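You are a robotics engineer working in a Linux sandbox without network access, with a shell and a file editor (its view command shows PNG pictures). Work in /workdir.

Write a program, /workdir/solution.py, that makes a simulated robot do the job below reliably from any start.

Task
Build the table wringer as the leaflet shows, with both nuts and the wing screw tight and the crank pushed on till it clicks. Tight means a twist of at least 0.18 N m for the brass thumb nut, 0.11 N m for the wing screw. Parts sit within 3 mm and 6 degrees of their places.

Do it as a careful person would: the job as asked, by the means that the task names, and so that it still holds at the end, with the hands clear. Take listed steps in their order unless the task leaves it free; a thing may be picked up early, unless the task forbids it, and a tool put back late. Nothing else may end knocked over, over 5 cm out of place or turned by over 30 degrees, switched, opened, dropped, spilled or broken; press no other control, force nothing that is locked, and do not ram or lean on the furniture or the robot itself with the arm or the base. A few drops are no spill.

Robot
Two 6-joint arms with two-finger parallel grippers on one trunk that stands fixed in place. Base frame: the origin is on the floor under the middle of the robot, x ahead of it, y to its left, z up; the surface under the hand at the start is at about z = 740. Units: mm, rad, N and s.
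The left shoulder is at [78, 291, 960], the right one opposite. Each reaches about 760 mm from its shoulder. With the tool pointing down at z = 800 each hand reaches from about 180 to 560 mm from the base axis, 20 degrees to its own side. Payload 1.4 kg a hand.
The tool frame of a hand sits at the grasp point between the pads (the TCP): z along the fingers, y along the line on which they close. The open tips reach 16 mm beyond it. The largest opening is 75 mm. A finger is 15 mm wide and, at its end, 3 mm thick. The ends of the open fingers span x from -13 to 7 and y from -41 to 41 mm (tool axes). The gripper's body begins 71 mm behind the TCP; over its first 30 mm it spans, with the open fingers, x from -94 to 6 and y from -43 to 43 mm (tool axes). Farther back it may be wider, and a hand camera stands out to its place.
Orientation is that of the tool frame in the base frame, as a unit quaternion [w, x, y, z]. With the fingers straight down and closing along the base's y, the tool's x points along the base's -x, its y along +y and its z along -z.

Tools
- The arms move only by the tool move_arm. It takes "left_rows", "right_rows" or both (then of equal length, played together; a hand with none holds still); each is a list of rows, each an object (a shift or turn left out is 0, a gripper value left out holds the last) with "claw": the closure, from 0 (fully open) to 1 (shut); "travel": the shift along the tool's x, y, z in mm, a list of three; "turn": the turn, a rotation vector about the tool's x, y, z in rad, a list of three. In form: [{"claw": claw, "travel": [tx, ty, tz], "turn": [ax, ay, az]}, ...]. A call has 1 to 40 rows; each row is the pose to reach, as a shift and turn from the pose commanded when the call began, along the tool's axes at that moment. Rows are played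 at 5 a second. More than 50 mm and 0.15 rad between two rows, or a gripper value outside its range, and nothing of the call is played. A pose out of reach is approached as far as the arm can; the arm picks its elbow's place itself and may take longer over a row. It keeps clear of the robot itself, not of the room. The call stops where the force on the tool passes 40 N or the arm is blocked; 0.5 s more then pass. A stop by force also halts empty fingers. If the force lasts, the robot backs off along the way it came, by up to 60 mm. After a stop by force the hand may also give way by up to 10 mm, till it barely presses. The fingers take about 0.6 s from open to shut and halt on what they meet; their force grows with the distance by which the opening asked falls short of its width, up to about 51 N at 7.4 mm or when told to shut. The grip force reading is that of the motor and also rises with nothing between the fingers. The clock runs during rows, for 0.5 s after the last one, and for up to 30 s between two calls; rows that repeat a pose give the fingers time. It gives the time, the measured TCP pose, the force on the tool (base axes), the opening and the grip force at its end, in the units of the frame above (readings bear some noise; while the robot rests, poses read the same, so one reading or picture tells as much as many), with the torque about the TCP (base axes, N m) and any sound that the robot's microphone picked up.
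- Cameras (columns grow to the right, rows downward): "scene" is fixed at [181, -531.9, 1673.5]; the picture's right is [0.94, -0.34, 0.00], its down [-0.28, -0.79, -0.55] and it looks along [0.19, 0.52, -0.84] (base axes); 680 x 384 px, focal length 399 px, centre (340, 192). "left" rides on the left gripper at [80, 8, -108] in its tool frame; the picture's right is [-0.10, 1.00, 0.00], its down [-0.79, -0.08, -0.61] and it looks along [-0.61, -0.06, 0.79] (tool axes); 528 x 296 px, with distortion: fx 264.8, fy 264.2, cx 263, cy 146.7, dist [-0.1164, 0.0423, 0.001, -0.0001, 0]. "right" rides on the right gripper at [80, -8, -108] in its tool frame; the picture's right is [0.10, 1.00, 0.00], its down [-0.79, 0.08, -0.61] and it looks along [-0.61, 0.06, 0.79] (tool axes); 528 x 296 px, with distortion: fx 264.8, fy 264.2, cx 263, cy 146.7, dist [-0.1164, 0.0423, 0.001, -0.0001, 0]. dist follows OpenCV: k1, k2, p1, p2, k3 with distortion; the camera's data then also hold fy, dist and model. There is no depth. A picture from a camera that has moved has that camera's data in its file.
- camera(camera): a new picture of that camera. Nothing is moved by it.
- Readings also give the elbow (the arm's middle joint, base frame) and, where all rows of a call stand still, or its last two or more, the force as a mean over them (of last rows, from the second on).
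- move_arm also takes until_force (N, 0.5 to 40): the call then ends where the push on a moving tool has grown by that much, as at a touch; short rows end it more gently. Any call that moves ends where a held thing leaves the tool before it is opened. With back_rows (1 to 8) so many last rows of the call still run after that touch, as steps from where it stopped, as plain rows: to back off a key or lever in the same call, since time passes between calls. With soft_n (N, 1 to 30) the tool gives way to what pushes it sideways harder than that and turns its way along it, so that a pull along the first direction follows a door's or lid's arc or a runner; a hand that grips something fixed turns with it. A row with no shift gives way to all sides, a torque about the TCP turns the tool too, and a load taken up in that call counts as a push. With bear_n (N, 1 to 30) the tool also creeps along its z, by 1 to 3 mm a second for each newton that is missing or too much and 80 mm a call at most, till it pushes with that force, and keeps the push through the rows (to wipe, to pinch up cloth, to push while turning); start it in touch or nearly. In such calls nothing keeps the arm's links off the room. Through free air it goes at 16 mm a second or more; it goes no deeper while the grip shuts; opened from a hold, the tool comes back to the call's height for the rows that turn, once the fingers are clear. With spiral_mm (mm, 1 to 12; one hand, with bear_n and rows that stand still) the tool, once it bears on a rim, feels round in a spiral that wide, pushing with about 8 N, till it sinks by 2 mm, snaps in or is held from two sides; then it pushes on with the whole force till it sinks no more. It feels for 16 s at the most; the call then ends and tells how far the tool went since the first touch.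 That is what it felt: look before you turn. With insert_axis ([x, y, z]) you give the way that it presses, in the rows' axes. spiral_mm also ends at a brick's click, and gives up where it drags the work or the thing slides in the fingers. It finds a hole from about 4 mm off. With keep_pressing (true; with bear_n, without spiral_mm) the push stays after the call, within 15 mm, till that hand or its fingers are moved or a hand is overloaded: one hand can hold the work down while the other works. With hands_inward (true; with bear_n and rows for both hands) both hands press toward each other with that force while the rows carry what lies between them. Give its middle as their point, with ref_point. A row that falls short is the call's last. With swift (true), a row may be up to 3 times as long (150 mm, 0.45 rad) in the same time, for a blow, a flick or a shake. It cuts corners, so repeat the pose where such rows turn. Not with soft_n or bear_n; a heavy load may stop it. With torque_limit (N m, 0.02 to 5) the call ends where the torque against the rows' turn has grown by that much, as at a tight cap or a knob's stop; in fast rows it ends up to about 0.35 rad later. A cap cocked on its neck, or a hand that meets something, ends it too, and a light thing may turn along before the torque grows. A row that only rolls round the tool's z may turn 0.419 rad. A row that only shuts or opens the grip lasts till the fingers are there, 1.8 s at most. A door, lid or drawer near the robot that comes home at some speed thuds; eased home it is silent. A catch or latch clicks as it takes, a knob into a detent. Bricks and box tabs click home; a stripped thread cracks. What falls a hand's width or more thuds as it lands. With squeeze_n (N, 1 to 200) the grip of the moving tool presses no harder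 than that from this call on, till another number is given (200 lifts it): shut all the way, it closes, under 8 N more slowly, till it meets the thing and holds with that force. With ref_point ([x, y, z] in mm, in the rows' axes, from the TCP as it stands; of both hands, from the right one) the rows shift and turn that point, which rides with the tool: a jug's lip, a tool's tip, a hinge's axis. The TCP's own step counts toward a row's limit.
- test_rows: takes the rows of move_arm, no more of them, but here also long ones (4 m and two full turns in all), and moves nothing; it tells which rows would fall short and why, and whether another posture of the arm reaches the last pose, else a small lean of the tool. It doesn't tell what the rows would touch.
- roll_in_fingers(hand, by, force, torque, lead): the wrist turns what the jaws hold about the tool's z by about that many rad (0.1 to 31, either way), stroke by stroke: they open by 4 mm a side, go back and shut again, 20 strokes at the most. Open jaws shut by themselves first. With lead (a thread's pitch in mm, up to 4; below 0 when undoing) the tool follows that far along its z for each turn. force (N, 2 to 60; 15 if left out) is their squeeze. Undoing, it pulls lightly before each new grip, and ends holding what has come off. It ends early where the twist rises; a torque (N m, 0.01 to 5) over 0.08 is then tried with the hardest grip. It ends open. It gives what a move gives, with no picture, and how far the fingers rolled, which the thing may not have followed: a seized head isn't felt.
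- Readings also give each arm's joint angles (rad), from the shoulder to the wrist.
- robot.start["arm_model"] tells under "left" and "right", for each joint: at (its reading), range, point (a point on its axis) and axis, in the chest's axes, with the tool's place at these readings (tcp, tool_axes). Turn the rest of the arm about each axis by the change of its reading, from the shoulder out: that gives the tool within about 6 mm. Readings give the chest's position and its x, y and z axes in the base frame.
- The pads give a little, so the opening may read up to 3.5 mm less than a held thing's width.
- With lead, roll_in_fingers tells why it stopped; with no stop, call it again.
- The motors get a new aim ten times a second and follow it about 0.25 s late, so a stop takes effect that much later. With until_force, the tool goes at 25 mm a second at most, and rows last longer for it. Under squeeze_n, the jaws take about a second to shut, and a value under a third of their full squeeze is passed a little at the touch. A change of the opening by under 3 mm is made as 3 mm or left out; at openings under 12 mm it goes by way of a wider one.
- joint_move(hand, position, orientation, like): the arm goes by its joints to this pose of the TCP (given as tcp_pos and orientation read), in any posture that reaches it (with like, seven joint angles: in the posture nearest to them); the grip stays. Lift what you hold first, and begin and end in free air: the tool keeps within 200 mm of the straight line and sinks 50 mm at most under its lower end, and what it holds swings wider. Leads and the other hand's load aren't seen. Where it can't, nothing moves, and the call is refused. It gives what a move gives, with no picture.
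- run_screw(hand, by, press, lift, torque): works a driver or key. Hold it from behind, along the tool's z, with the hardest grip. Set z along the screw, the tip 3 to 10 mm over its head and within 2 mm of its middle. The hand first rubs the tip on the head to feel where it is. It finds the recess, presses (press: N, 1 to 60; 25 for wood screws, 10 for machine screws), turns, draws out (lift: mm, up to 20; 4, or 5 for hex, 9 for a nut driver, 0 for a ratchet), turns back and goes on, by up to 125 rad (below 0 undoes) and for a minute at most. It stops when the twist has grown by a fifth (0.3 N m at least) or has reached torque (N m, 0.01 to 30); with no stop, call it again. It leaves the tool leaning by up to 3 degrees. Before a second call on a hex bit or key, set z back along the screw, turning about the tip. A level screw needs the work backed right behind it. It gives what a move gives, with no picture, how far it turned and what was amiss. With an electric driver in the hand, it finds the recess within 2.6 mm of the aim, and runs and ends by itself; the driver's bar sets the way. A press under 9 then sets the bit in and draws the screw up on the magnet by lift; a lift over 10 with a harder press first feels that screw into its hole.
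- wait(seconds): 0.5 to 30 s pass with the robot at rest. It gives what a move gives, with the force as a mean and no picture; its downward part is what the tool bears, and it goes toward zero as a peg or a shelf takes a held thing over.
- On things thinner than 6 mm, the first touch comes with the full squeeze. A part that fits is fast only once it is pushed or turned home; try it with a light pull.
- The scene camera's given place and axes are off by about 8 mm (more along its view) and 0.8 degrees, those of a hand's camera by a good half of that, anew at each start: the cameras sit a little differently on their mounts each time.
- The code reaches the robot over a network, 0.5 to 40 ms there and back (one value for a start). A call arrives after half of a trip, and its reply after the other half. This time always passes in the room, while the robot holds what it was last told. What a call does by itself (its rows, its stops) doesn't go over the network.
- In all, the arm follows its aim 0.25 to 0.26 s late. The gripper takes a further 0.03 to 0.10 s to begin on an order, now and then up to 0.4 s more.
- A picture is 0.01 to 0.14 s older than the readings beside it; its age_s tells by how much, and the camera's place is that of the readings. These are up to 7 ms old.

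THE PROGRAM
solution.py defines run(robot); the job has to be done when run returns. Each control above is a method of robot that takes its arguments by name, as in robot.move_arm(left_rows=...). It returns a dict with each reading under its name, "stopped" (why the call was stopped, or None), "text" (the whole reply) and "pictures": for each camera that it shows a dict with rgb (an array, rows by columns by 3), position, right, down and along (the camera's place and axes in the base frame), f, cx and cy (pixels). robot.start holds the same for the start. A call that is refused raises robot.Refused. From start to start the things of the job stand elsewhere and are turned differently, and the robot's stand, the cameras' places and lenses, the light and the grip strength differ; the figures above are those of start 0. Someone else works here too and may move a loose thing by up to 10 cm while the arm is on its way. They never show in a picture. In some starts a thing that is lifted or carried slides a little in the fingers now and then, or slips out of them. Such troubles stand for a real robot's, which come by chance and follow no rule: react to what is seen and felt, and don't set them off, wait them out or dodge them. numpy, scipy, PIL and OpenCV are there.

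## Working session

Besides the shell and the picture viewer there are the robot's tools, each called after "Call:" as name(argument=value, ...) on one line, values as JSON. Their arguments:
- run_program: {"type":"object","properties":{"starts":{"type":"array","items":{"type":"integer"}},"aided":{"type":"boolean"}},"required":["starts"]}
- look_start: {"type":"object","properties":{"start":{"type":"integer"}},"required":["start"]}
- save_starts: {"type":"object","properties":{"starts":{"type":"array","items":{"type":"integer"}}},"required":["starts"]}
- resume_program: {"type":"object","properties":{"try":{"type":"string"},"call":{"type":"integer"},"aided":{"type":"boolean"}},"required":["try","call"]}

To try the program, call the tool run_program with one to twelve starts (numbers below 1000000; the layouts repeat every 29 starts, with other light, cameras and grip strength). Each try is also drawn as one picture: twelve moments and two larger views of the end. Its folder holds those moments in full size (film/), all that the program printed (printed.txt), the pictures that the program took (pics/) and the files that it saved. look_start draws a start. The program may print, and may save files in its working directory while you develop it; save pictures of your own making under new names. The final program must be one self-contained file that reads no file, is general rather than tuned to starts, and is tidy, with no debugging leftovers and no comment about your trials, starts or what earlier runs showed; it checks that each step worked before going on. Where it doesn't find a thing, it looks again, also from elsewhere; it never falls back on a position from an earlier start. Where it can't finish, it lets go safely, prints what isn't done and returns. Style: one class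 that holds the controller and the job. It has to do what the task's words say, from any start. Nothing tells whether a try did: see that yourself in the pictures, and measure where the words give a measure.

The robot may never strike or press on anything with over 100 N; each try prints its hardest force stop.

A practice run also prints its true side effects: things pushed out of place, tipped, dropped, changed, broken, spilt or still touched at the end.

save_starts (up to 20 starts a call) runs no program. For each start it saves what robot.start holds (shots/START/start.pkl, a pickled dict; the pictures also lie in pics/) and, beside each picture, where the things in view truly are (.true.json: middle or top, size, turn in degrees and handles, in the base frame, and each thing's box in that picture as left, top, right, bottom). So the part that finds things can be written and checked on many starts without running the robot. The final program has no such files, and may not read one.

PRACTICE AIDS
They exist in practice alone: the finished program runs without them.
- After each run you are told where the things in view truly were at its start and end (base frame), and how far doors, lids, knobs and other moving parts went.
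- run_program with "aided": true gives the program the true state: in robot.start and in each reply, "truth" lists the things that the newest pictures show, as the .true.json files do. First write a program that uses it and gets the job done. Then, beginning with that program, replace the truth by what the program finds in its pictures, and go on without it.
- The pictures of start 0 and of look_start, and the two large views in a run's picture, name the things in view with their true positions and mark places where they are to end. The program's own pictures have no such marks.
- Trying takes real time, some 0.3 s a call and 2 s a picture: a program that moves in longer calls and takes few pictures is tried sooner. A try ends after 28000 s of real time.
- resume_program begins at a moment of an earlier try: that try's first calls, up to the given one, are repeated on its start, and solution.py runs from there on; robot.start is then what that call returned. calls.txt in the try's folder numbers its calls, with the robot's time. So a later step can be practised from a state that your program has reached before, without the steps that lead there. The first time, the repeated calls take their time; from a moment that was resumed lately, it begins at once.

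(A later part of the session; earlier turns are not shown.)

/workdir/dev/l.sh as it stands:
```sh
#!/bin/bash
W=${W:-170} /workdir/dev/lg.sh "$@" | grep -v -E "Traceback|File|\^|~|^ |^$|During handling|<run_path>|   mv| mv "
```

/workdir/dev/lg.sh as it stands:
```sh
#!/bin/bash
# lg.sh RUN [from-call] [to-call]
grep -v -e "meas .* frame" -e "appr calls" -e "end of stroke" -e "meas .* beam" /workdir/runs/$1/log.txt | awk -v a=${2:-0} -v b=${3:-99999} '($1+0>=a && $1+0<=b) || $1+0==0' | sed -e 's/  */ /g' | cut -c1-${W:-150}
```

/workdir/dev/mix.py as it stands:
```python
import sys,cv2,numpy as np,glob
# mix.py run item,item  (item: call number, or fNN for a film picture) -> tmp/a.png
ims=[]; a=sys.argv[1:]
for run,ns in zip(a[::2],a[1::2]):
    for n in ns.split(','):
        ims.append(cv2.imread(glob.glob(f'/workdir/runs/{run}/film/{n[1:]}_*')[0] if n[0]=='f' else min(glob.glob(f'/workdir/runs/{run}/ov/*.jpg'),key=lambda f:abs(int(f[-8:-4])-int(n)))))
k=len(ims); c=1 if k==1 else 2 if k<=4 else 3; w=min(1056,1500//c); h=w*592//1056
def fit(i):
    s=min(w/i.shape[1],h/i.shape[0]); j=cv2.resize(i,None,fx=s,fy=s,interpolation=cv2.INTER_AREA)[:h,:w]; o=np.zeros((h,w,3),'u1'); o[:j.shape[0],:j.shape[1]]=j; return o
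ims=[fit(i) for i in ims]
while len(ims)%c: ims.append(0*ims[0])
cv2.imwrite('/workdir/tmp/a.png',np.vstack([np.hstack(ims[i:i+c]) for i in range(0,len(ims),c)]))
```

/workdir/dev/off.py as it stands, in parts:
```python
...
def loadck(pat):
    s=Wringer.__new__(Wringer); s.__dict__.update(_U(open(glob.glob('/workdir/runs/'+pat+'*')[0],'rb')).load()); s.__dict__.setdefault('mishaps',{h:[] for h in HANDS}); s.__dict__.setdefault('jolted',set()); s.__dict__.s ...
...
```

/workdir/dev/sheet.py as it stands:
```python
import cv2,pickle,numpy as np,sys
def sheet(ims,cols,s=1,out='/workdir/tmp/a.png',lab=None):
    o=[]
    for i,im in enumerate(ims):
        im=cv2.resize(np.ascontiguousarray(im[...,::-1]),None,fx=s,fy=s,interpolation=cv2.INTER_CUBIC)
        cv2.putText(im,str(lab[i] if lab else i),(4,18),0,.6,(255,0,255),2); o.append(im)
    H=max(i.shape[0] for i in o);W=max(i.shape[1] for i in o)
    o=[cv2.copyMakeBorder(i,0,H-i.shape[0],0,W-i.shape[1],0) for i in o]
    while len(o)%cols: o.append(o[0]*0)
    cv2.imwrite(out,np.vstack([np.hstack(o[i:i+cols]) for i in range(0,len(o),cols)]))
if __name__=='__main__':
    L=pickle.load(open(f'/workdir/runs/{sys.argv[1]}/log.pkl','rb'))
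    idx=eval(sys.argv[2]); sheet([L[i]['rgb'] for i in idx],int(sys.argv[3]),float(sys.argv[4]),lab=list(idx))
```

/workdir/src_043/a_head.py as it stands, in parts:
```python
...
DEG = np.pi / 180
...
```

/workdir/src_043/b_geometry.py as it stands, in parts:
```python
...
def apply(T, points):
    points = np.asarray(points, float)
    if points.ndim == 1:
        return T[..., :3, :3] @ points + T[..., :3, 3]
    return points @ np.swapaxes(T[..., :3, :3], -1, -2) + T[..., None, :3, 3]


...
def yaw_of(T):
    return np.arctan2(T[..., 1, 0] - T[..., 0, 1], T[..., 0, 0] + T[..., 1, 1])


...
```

```bash
cd /workdir; grep -E "TUG|tugged|far|SETBACK|RECOVER|slipp|  >|appr|PLAN|SWING|CK" runs/044_start244/log.txt | cut -c1-190
```

```text
44 56s CK survey cpu 45 rss 362
44 56s PLAN pan left cost 5.6 tilt 38 lean 0 at [-20.   48.6  13. ] [404.  397.1 740. ] -> [406.8 -79.9 762. ] cpu 0.3
44 56s PLAN wooden roller left cost 3.0 tilt 0 lean 0 at [-40.   0.  -5.] [567.5 227.3 770. ] -> [406.8 -79.9 820. ] cpu 1.0
44 56s PLAN top roller left cost 4.7 tilt 0 lean 0 at [0. 0. 3.] [645.6 202.4 770. ] -> [406.8 -79.9 864. ] cpu 0.5
44 56s PLAN spring left cost 2.2 tilt 30 lean 0 at [ 1.5  0.  16.4] [467.7 -78.7 740. ] -> [520. 420. 740.] cpu 0.0
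49 98s   appr calls 2 miss [ 0.2  0.7 -1.2] F [-1.6, 2.7, 3.2]
60 117s PLAN beam right cost 2.0 tilt 10 lean 0 at [ 0.3  0.  10. ] [395.3 -17.4 740. ] -> [ 445. -600.  740.] cpu 0.0
66 133s   appr calls 2 miss [ 0.2 -0.2  0.7] F [-0.7, 0.1, 3.1]
76 152s TUG board right press [ 575.7 -317.7  740. ] way [ -0. -30.   0.] z [ 23. -12. -97.] y [47. 88.  0.] reach 0.168 tip [-0.3 -0.6 20.4]
80 164s   appr calls 2 miss [-0.9  0.9  0.3] F [-9.9, 1.2, 1.8]
88 174s   tugged to [ 582.9 -339.7  740. ] 92
88 174s TUG board right shove [ 582.9 -339.7  740. ] way [ -7.8 -29.    0. ] z [  9.  64. -77.] y [-99.  14.   0.] reach 0.13 tip [100.8  -0.3   6.5]
92 186s   appr calls 2 miss [-1.3 -1.1 -0.2] F [-6.8, 0.6, 2.9]
96 191s RECOVER
101 206s   tugged to [ 572.6 -364.8  740. ] 91
101 206s PLAN board right cost 3.3 tilt 30 lean 0 at [-0.2  0.  10.9] [ 572.6 -364.8  740. ] -> [ 400. -390.  740.] cpu 0.1
106 217s   appr calls 2 miss [ 0.1  0.7 -0.3] F [-6.8, -0.5, 2.2]
110 224s   > move_arm | stops so far: 1 stopped in row 11 (right hand): the arm was blocked; the commanded pose is now the measured one
110 224s RECOVER
126 263s PLAN pan left cost 3.5 tilt 45 lean 0 at [20.  48.6 13. ] [404.1 396.9 740. ] -> [610.   0. 740.] cpu 0.4
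126 263s PLAN pan right cost 5.5 tilt 38 lean 0 at [ 0.  48.6 13. ] [610.   0. 740.] -> [ 404.  -154.7  779. ] cpu 0.4
126 263s PLAN wooden roller left cost 3.7 tilt 20 lean 0 at [-18.3   0.   -4.7] [567.5 227.3 770. ] -> [ 404.  -154.7  820. ] cpu 1.2
126 263s PLAN top roller left cost 5.0 tilt 0 lean 0 at [0. 0. 3.] [645.6 202.4 770. ] -> [ 404.  -154.7  864. ] cpu 0.6
126 263s PLAN board left cost 2.7 tilt -10 lean 0 at [ 0.1  0.  11. ] [373.1   0.2 740. ] -> [580. 450. 740.] cpu 0.1
132 302s   appr calls 3 miss [ 0.4 -0.9 -0.2] F [-7.1, 8.9, 2.5]
142 317s PLAN block right cost 2.4 tilt 30 lean 0 at [ 0.  0. 21.] [ 410.5 -178.3  740. ] -> [370. 150. 740.] cpu 0.0
148 332s   appr calls 2 miss [ 0.1 -0.7  0.8] F [-1.1, -0.9, 2.9]
158 346s PLAN block right cost 2.0 tilt 10 lean 0 at [ 0.  0. 21.] [ 388.6 -261.   740. ] -> [ 430. -420.  740.] cpu 0.0
163 355s   appr calls 2 miss [1.1 0.5 0.9] F [1.2, 0.7, 3.3]
169 363s   > move_arm | stops so far: 1 stopped in row 4 (right hand): the force on the tool changed by as much as was asked; the commanded pose now lies on the row's line, as far along as t
169 363s RECOVER
183 393s PLAN pan left cost 5.7 tilt 38 lean 0 at [-20.   48.6  13. ] [404.1 397.3 740. ] -> [407.5 -80.3 762. ] cpu 0.4
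183 393s PLAN wooden roller left cost 3.1 tilt 0 lean 0 at [-40.   0.  -5.] [567.5 227.3 770. ] -> [407.5 -80.3 820. ] cpu 1.6
183 393s PLAN top roller left cost 4.7 tilt 0 lean 0 at [0. 0. 3.] [645.6 202.4 770. ] -> [407.5 -80.3 864. ] cpu 0.8
183 393s PLAN block right cost 2.0 tilt 10 lean 0 at [ 0.  0. 21.] [ 388.7 -261.6  740. ] -> [ 370. -390.  740.] cpu 0.0
189 418s   appr calls 2 miss [-0.6 -0.3  0.9] F [-0.7, 0.3, 3.3]
199 432s PLAN nut right cost 2.0 tilt 10 lean 0 at [ 0.3  0.  11. ] [ 453.8 -239.1  740. ] -> [ 430. -360.  740.] cpu 0.1
205 446s   appr calls 2 miss [-1.3  1.1  0.1] F [-6.4, -1.3, 2.5]
215 461s SWING 1 -45 right 15 [100.  -22.2 167.4] [-107.3  107.3   33.8]
220 470s   appr calls 2 miss [-1.   0.1  2. ] F [1.2, 0.5, 2.7]
229 486s CK swing cpu 179 rss 454
229 486s PLAN pan left cost 2.9 tilt 38 lean 0 at [ 0.  48.6 13. ] [404.  397.4 740. ] -> [610.   0. 740.] cpu 1.6
229 486s PLAN pan right cost 7.8 tilt -20 lean 0 at [43.  48.6 13. ] [610.   0. 740.] -> [ 625. -315.  740.] cpu 1.6
229 486s PLAN pan right cost 4.1 tilt 30 lean 0 at [ 0.  48.6 13. ] [ 625. -315.  740.] -> [ 434.2 -140.7  762. ] cpu 1.6
229 486s PLAN wooden roller left cost 3.2 tilt 20 lean 0 at [-1.7  0.  -4.7] [567.5 227.3 770. ] -> [ 434.2 -140.7  820. ] cpu 1.2
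229 486s PLAN top roller left cost 5.4 tilt 0 lean 0 at [0. 0. 3.] [645.6 202.4 770. ] -> [ 434.2 -140.7  864. ] cpu 0.6
229 486s SWING 1 40 right 15 [100.  -20.1 168.5] [-116.4  116.4   20.5]
232 507s   appr calls 1 miss [ 0.3 -0.1  2.1] F [1.0, 0.2, 2.7]
241 524s CK swing cpu 195 rss 454
241 524s PLAN pan left cost 2.9 tilt 38 lean 0 at [ 0.  48.6 13. ] [403.9 397.2 740. ] -> [610.   0. 740.] cpu 0.4
241 524s PLAN pan right cost 4.7 tilt 45 lean 0 at [43.  48.6 13. ] [610.   0. 740.] -> [ 580. -300.  740.] cpu 0.4
241 524s PLAN pan right cost 2.8 tilt 20 lean 0 at [ 0.  48.6 13. ] [ 580. -300.  740.] -> [ 432.9 -156.5  762. ] cpu 0.4
241 524s PLAN wooden roller left cost 4.4 tilt 20 lean 0 at [-18.3   0.   -4.7] [567.5 227.3 770. ] -> [ 432.9 -156.5  820. ] cpu 1.3
241 524s PLAN top roller left cost 5.7 tilt 0 lean 0 at [0. 0. 3.] [645.6 202.4 770. ] -> [ 432.9 -156.5  864. ] cpu 0.7
241 524s PLAN nut right cost 2.0 tilt 10 lean 0 at [ 0.3  0.  11. ] [ 475.9 -316.5  740. ] -> [ 430. -420.  740.] cpu 0.2
245 542s   appr calls 1 miss [1.5 0.2 0.6] F [-0.5, -0.8, 3.5]
251 551s   > move_arm | stops so far: 1 stopped in row 4 (right hand): the force on the tool changed by as much as was asked; the commanded pose now lies on the row's line, as far along as t
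251 551s RECOVER
265 582s PLAN pan left cost 2.9 tilt 38 lean 0 at [ 0.  48.6 13. ] [403.9 397.4 740. ] -> [610.   0. 740.] cpu 0.4
265 582s PLAN pan right cost 4.6 tilt 45 lean 0 at [43.  48.6 13. ] [610.   0. 740.] -> [ 580. -300.  740.] cpu 0.4
265 582s PLAN pan right cost 2.9 tilt 20 lean 0 at [ 0.  48.6 13. ] [ 580. -300.  740.] -> [ 434.9 -157.6  762. ] cpu 0.4
265 582s PLAN wooden roller left cost 4.6 tilt 20 lean 0 at [-18.3   0.   -4.7] [567.5 227.3 770. ] -> [ 434.9 -157.6  820. ] cpu 1.3
265 582s PLAN top roller left cost 5.8 tilt 0 lean 0 at [0. 0. 3.] [645.6 202.4 770. ] -> [ 434.9 -157.6  864. ] cpu 0.7
265 582s PLAN nut right cost 2.0 tilt 10 lean 0 at [ 0.3  0.  11. ] [ 476.9 -317.2  740. ] -> [ 430. -420.  740.] cpu 0.2
272 607s   appr calls 2 miss [1.1 0.4 0.3] F [-0.6, -0.2, 3.8]
279 620s   > move_arm | stops so far: 1 stopped in row 4 (right hand): the force on the tool changed by as much as was asked; the commanded pose now lies on the row's line, as far along as t
279 620s RECOVER
294 652s PLAN pan left cost 2.9 tilt 38 lean 0 at [ 0.  48.6 13. ] [403.9 397.4 740. ] -> [610.   0. 740.] cpu 0.4
294 652s PLAN pan right cost 4.7 tilt 45 lean 0 at [43.  48.6 13. ] [610.   0. 740.] -> [ 580. -300.  740.] cpu 0.4
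294 652s PLAN pan right cost 2.9 tilt 20 lean 0 at [ 0.  48.6 13. ] [ 580. -300.  740.] -> [ 433.5 -157.1  762. ] cpu 0.4
294 652s PLAN wooden roller left cost 4.5 tilt 20 lean 0 at [-18.3   0.   -4.7] [567.5 227.3 770. ] -> [ 433.5 -157.1  820. ] cpu 1.3
294 652s PLAN top roller left cost 5.8 tilt 0 lean 0 at [0. 0. 3.] [645.6 202.4 770. ] -> [ 433.5 -157.1  864. ] cpu 0.7
294 652s PLAN nut right cost 2.0 tilt 10 lean 0 at [ 0.3  0.  11. ] [ 479.2 -316.   740. ] -> [ 430. -420.  740.] cpu 0.2
300 677s   appr calls 1 miss [ 0.5 -0.6  0.1] F [-8.4, -0.3, 1.2]
306 686s   > move_arm | stops so far: 1 stopped in row 4 (right hand): the force on the tool changed by as much as was asked; the commanded pose now lies on the row's line, as far along as t
306 686s RECOVER
321 720s PLAN pan left cost 2.9 tilt 38 lean 0 at [ 0.  48.6 13. ] [404.  397.4 740. ] -> [610.   0. 740.] cpu 0.3
321 720s PLAN pan right cost 5.0 tilt 45 lean 0 at [43.  48.6 13. ] [610.   0. 740.] -> [ 580. -300.  740.] cpu 0.3
321 720s PLAN pan right cost 2.9 tilt 20 lean 0 at [ 0.  48.6 13. ] [ 580. -300.  740.] -> [ 433.3 -155.9  762. ] cpu 0.3
321 720s PLAN wooden roller left cost 4.5 tilt 20 lean 0 at [-18.3   0.   -4.7] [567.5 227.3 770. ] -> [ 433.3 -155.9  820. ] cpu 1.2
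321 720s PLAN top roller left cost 5.7 tilt 0 lean 0 at [0. 0. 3.] [645.6 202.4 770. ] -> [ 433.3 -155.9  864. ] cpu 0.7
321 720s PLAN nut right cost 2.2 tilt -10 lean 0 at [-0.3  0.  11. ] [ 479.  -315.5  740. ] -> [ 430. -420.  740.] cpu 0.1
328 745s   appr calls 2 miss [ 0.  -0.2  0.8] F [-3.7, 0.7, 2.7]
330 749s   > move_arm | stops so far: 1 stopped in row 7 (right hand): the held thing left the tool; the commanded pose is now the measured one
331 750s RECOVER
336 757s PLAN pan left cost 2.9 tilt 38 lean 0 at [ 0.  48.6 13. ] [404.  397.3 740. ] -> [610.   0. 740.] cpu 0.4
336 757s PLAN pan right cost 4.8 tilt 45 lean 0 at [43.  48.6 13. ] [610.   0. 740.] -> [ 580. -300.  740.] cpu 0.4
336 757s PLAN pan right cost 2.8 tilt 20 lean 0 at [ 0.  48.6 13. ] [ 580. -300.  740.] -> [ 433.2 -156.6  762. ] cpu 0.4
336 757s PLAN wooden roller left cost 4.5 tilt 20 lean 0 at [-18.3   0.   -4.7] [567.5 227.3 770. ] -> [ 433.2 -156.6  820. ] cpu 1.3
336 757s PLAN top roller left cost 5.7 tilt 0 lean 0 at [0. 0. 3.] [645.6 202.4 770. ] -> [ 433.2 -156.6  864. ] cpu 0.7
336 757s PLAN nut right cost 2.2 tilt -10 lean 0 at [-0.3  0.  11. ] [ 480.9 -317.1  740. ] -> [ 430. -420.  740.] cpu 0.1
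341 775s   appr calls 2 miss [ 0.  -0.3  1. ] F [-0.7, -0.8, 2.9]
347 783s   > move_arm | stops so far: 1 stopped in row 4 (right hand): the force on the tool changed by as much as was asked; the commanded pose now lies on the row's line, as far along as t
347 783s RECOVER
361 816s PLAN pan left cost 2.9 tilt 38 lean 0 at [ 0.  48.6 13. ] [404.1 397.5 740. ] -> [610.   0. 740.] cpu 0.4
361 816s PLAN pan right cost 4.7 tilt 45 lean 0 at [43.  48.6 13. ] [610.   0. 740.] -> [ 580. -300.  740.] cpu 0.4
361 816s PLAN pan right cost 2.9 tilt 20 lean 0 at [ 0.  48.6 13. ] [ 580. -300.  740.] -> [ 433.8 -156.8  762. ] cpu 0.4
361 816s PLAN wooden roller left cost 4.5 tilt 20 lean 0 at [-18.3   0.   -4.7] [567.5 227.3 770. ] -> [ 433.8 -156.8  820. ] cpu 1.4
361 816s PLAN top roller left cost 5.8 tilt 0 lean 0 at [0. 0. 3.] [645.6 202.4 770. ] -> [ 433.8 -156.8  864. ] cpu 0.7
361 816s PLAN nut right cost 2.4 tilt 38 lean 0 at [ 1.2  0.  11.4] [ 480.8 -318.6  740. ] -> [ 430. -420.  740.] cpu 0.2
368 844s   appr calls 2 miss [0.1 0.1 0.8] F [-1.6, 0.9, 3.5]
375 856s   > move_arm | stops so far: 1 stopped in row 4 (right hand): the force on the tool changed by as much as was asked; the commanded pose now lies on the row's line, as far along as t
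375 856s RECOVER
389 888s PLAN pan left cost 2.9 tilt 38 lean 0 at [ 0.  48.6 13. ] [404.1 397.4 740. ] -> [610.   0. 740.] cpu 0.4
389 888s PLAN pan right cost 4.8 tilt 45 lean 0 at [43.  48.6 13. ] [610.   0. 740.] -> [ 580. -300.  740.] cpu 0.4
389 888s PLAN pan right cost 2.9 tilt 20 lean 0 at [ 0.  48.6 13. ] [ 580. -300.  740.] -> [ 433.6 -156.5  762. ] cpu 0.4
389 888s PLAN wooden roller left cost 4.5 tilt 20 lean 0 at [-18.3   0.   -4.7] [567.5 227.3 770. ] -> [ 433.6 -156.5  820. ] cpu 1.4
389 888s PLAN top roller left cost 5.7 tilt 0 lean 0 at [0. 0. 3.] [645.6 202.4 770. ] -> [ 433.6 -156.5  864. ] cpu 0.7
389 888s PLAN nut right cost 2.8 tilt 45 lean 0 at [ 1.4  0.  11.6] [ 478.8 -316.8  740. ] -> [ 430. -420.  740.] cpu 0.2
395 913s   appr calls 2 miss [-1.2  0.1  0.5] F [-3.6, 2.2, 3.7]
405 928s SWING 1 -35 right 15 [100.  -20.1 168.5] [-116.4  116.4   20.5]
410 937s   appr calls 2 miss [ 0.2 -0.8 -0.1] F [-7.9, -1.8, -0.7]
419 954s CK swing cpu 275 rss 454
419 954s PLAN pan left cost 2.9 tilt 38 lean 0 at [ 0.  48.6 13. ] [404.1 397.3 740. ] -> [610.   0. 740.] cpu 0.4
419 954s PLAN pan right cost 4.2 tilt 45 lean 0 at [20.  48.6 13. ] [610.   0. 740.] -> [ 580. -300.  740.] cpu 0.4
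419 954s PLAN pan right cost 2.8 tilt 20 lean 0 at [ 0.  48.6 13. ] [ 580. -300.  740.] -> [ 428.7 -157.5  762. ] cpu 0.4
419 954s PLAN wooden roller left cost 4.4 tilt 20 lean 0 at [-18.3   0.   -4.7] [567.5 227.3 770. ] -> [ 428.7 -157.5  820. ] cpu 1.4
419 954s PLAN top roller left cost 5.6 tilt 0 lean 0 at [0. 0. 3.] [645.6 202.4 770. ] -> [ 428.7 -157.5  864. ] cpu 0.8
419 954s CK placed cpu 284 rss 454
419 954s far board inf [np.float64(975.0), np.float64(669.0)]
419 954s TUG board right press [ 717.9 -419.7  740. ] way [-77.9  45.    0. ] z [ 62. -16. -77.] y [26. 97.  0.] reach 0.142 tip [-38.6  10.9  22.5]
423 972s   appr calls 2 miss [ 0.8 -0.1 -0.3] F [-2.7, -1.2, 3.6]
433 985s   tugged to [ 684.4 -397.6  740. ] 25
433 985s far screw inf [np.float64(995.0), np.float64(549.0)]
433 985s TUG screw right pinch [ 534.8 -574.9  747.8] way [-86.9  23.3   0. ] z [ 49.   8. -87.] y [-17.  99.   0.] reach 0.289 tip [-0.9 -2.5 48.8]
437 993s   appr calls 1 miss [-1.4  0.3  1. ] F [0.0, 1.0, 3.1]
442 1005s   tugged to [ 463.1 -562.1  747.8] -173
442 1005s far screw inf [np.float64(952.0), np.float64(481.0)]
442 1005s TUG screw right pinch [ 463.1 -562.1  747.8] way [26. 15.  0.] z [ 19. -18. -97.] y [68. 73.  0.] reach 0.612 tip [-0.4 -3.9 47.5]
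447 1014s   appr calls 3 miss [ 1.4 -0.3 -0.1] F [-7.5, 3.5, 1.8]
452 1024s   tugged to [ 481.3 -548.5  747.8] -175
452 1024s far collar inf [np.float64(792.0), np.float64(679.0)]
452 1024s TUG collar right pinch [ 719.7 -138.4  740. ] way [-106.1 -106.1    0. ] z [ 80.  14. -59.] y [-17.  98.   0.] reach 0.119 tip [5.7 1.  6.9]
455 1032s   appr calls 1 miss [-0.9 -0.5 -1.4] F [-13.2, -2.1, 3.6]
460 1044s   tugged to [ 619.9 -246.9  740. ] 0
```

```bash
cd /workdir; W=200 dev/l.sh 044_start244 101 125; W=200 dev/l.sh 044_start244 158 183;  sed -n '164,172p' runs/044_start244/calls.txt | cut -c1-400
```

```text
101 206s meas 99 board share 1.00 n 176 sur 1 [-1.5 0.1 0.3] [-0. 0.2 -0.1]
101 206s meas 101 board share 1.00 n 223 sur 2 [-0.3 -0.6 -0.6] [0. 0.1 0.2]
101 206s tugged to [ 572.6 -364.8 740. ] 91
101 206s PLAN board right cost 3.3 tilt 30 lean 0 at [-0.2 0. 10.9] [ 572.6 -364.8 740. ] -> [ 400. -390. 740.] cpu 0.1
104 213s meas 104 board share 1.00 n 118 sur 11 [ 3.2 -4.8 -1.1] [ 0. -0.1 0.2]
107 219s shut 49.0 [-6.5, -1.8, 3.4]
109 221s load 109 board share 0.92 n 148 w 49.0 [-0.6 0. 0.2] [0.1 0.2 0.1]
110 224s > move_arm | stops so far: 1 stopped in row 11 (right hand): the arm was blocked; the commanded pose is now the measured one
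110 224s RECOVER
114 235s load 114 board share 0.90 n 126 w 49.1 [1.8 0. 0.5] [ -0.1 -16.3 0.4]
119 242s meas 119 board share 0.99 n 145 sur 3 [ 0.7 -4.6 1.3] [-0.1 -0.2 0.2]
158 346s meas 158 block share 0.99 n 128 sur 3 [-1.7 1. 1.8] [-0.1 -0.2 0.8]
158 346s PLAN block right cost 2.0 tilt 10 lean 0 at [ 0. 0. 21.] [ 388.6 -261. 740. ] -> [ 430. -420. 740.] cpu 0.0
160 351s ARRIVAL right [-6.3 -3.7 0.4]
161 351s meas 161 block share 0.99 n 120 sur 1 [ 0.2 -0.4 0.7] [-0.1 -0. -0.3]
164 356s shut 24.3 [3.6, 1.6, 3.8]
166 359s load 166 block share 0.98 n 109 w 24.3 [ 1. 0.1 -0.4] [ 0.1 -1.5 0.1]
168 361s load 168 block share 0.98 n 109 w 24.2 [ 0.3 0.1 -0.4] [0.2 1. 0. ]
169 363s > move_arm | stops so far: 1 stopped in row 4 (right hand): the force on the tool changed by as much as was asked; the commanded pose now lies on the row's line, as far along as the tool got
169 363s RECOVER
172 369s load 172 block share 0.98 n 109 w 24.2 [ 1. 0.1 -0.5] [ 0.1 -1.6 0.1]
177 376s meas 177 block share 0.96 n 126 sur 1 [-0.9 0.2 0.6] [-0.1 0. -0. ]
182 393s ARRIVAL left [-7.7 3. -8.1]
183 393s walks 130 (6.3, [(1, -45), (1, 35), (1, -40), (-1, 25)], ['block', 'nut'], array([408., -80.]), -122)
183 393s PLAN pan left cost 5.7 tilt 38 lean 0 at [-20. 48.6 13. ] [404.1 397.3 740. ] -> [407.5 -80.3 762. ] cpu 0.4
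183 393s PLAN wooden roller left cost 3.1 tilt 0 lean 0 at [-40. 0. -5.] [567.5 227.3 770. ] -> [407.5 -80.3 820. ] cpu 1.6
183 393s PLAN top roller left cost 4.7 tilt 0 lean 0 at [0. 0. 3.] [645.6 202.4 770. ] -> [407.5 -80.3 864. ] cpu 0.8
183 393s next_walk cpu 10
183 393s PLAN block right cost 2.0 tilt 10 lean 0 at [ 0. 0. 21.] [ 388.7 -261.6 740. ] -> [ 370. -390. 740.] cpu 0.0
164 356.4 s move_arm
165 358.7 s move_arm
166 358.8 s camera
167 360.9 s move_arm
168 361.0 s camera
169 363.3 s move_arm
170 366.6 s move_arm
171 368.8 s move_arm
172 368.9 s camera
```

```bash
cd /workdir; python3 dev/mix.py 044_start244 109,168,250,404,f0,f3; python3 - <<'E'
exec(open('/workdir/dev/off.py').read())
s=loadck('044_start244/ck*survey')
for t in s.things: print(t.kind,apply(t.pose,t.model.middle).round(),round(yaw_of(t.pose)/DEG),t.lost)
E
```

```text
frame [578. -88. 851.] -97 False
leaflet [865. -73. 874.] 0 False
beam [395. -17. 750.] 91 False
spring [468. -79. 750.] 92 False
wooden roller [564. 217. 770.] -108 False
pan [404. 397. 750.] 106 False
top roller [646. 202. 770.] 72 False
board [ 576. -317.  746.] 92 False
crank [ 388. -495.  752.] -119 False
board [ 719. -420.  746.] 25 False
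holder [ 511. -427.  759.] 0 False
block [ 411. -178.  753.] 139 False
guide [ 639. -587.  751.] 0 False
guide [ 683. -259.  751.] 0 False
block [ 389. -261.  753.] 84 False
nut [ 454. -239.  751.] 0 False
nut [ 477. -316.  751.] 0 False
bearing [372. 240. 751.] 121 False
collar [454.  85. 746.] 0 False
screw [ 551. -550.  748.] 150 False
collar [ 720. -139.  746.] 0 False
bearing [439. 247. 751.] 73 False
cradle [607. 216. 748.] -108 FalseTraceback (most recent call last):
  File "/workdir/dev/mix.py", line 6, in <module>
    ims.append(cv2.imread(glob.glob(f'/workdir/runs/{run}/film/{n[1:]}_*')[0] if n[0]=='f' else min(glob.glob(f'/workdir/runs/{run}/ov/*.jpg'),key=lambda f:abs(int(f[-8:-4])-int(n)))))
                          ~~~~~~~~~~~~~~~~~~~~~~~~~~~~~~~~~~~~~~~~~~~~~~~~^^^
IndexError: list index out of range
```

View /workdir/tmp/a.png

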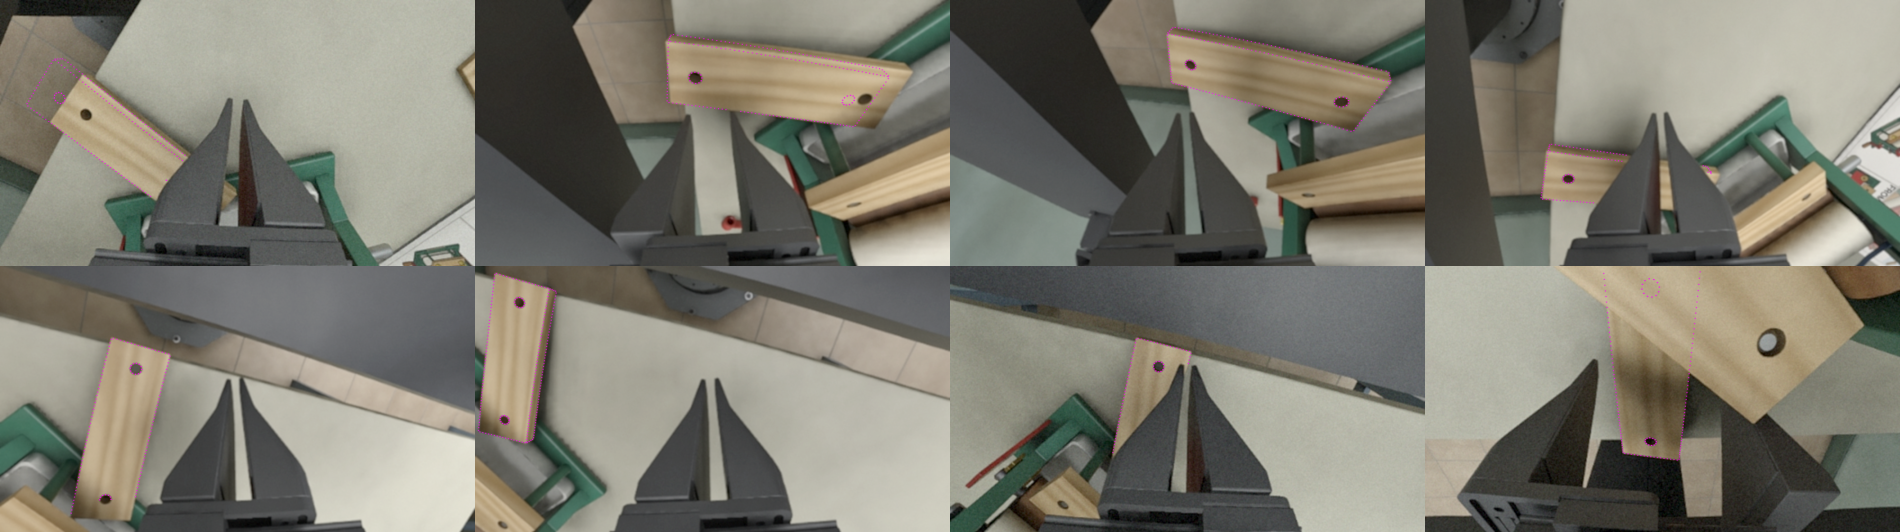

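```bash
cd /workdir; ls runs/044_start244/film | head -20; python3 dev/mix.py 044_start244 104,109,168,250,404,f01
```

```text
00_0s.png
01_25s.png
02_93s.png
03_122s.png
04_161s.png
05_212s.png
06_331s.png
07_414s.png
08_538s.png
09_670s.png
10_923s.png
11_1051s.png
```

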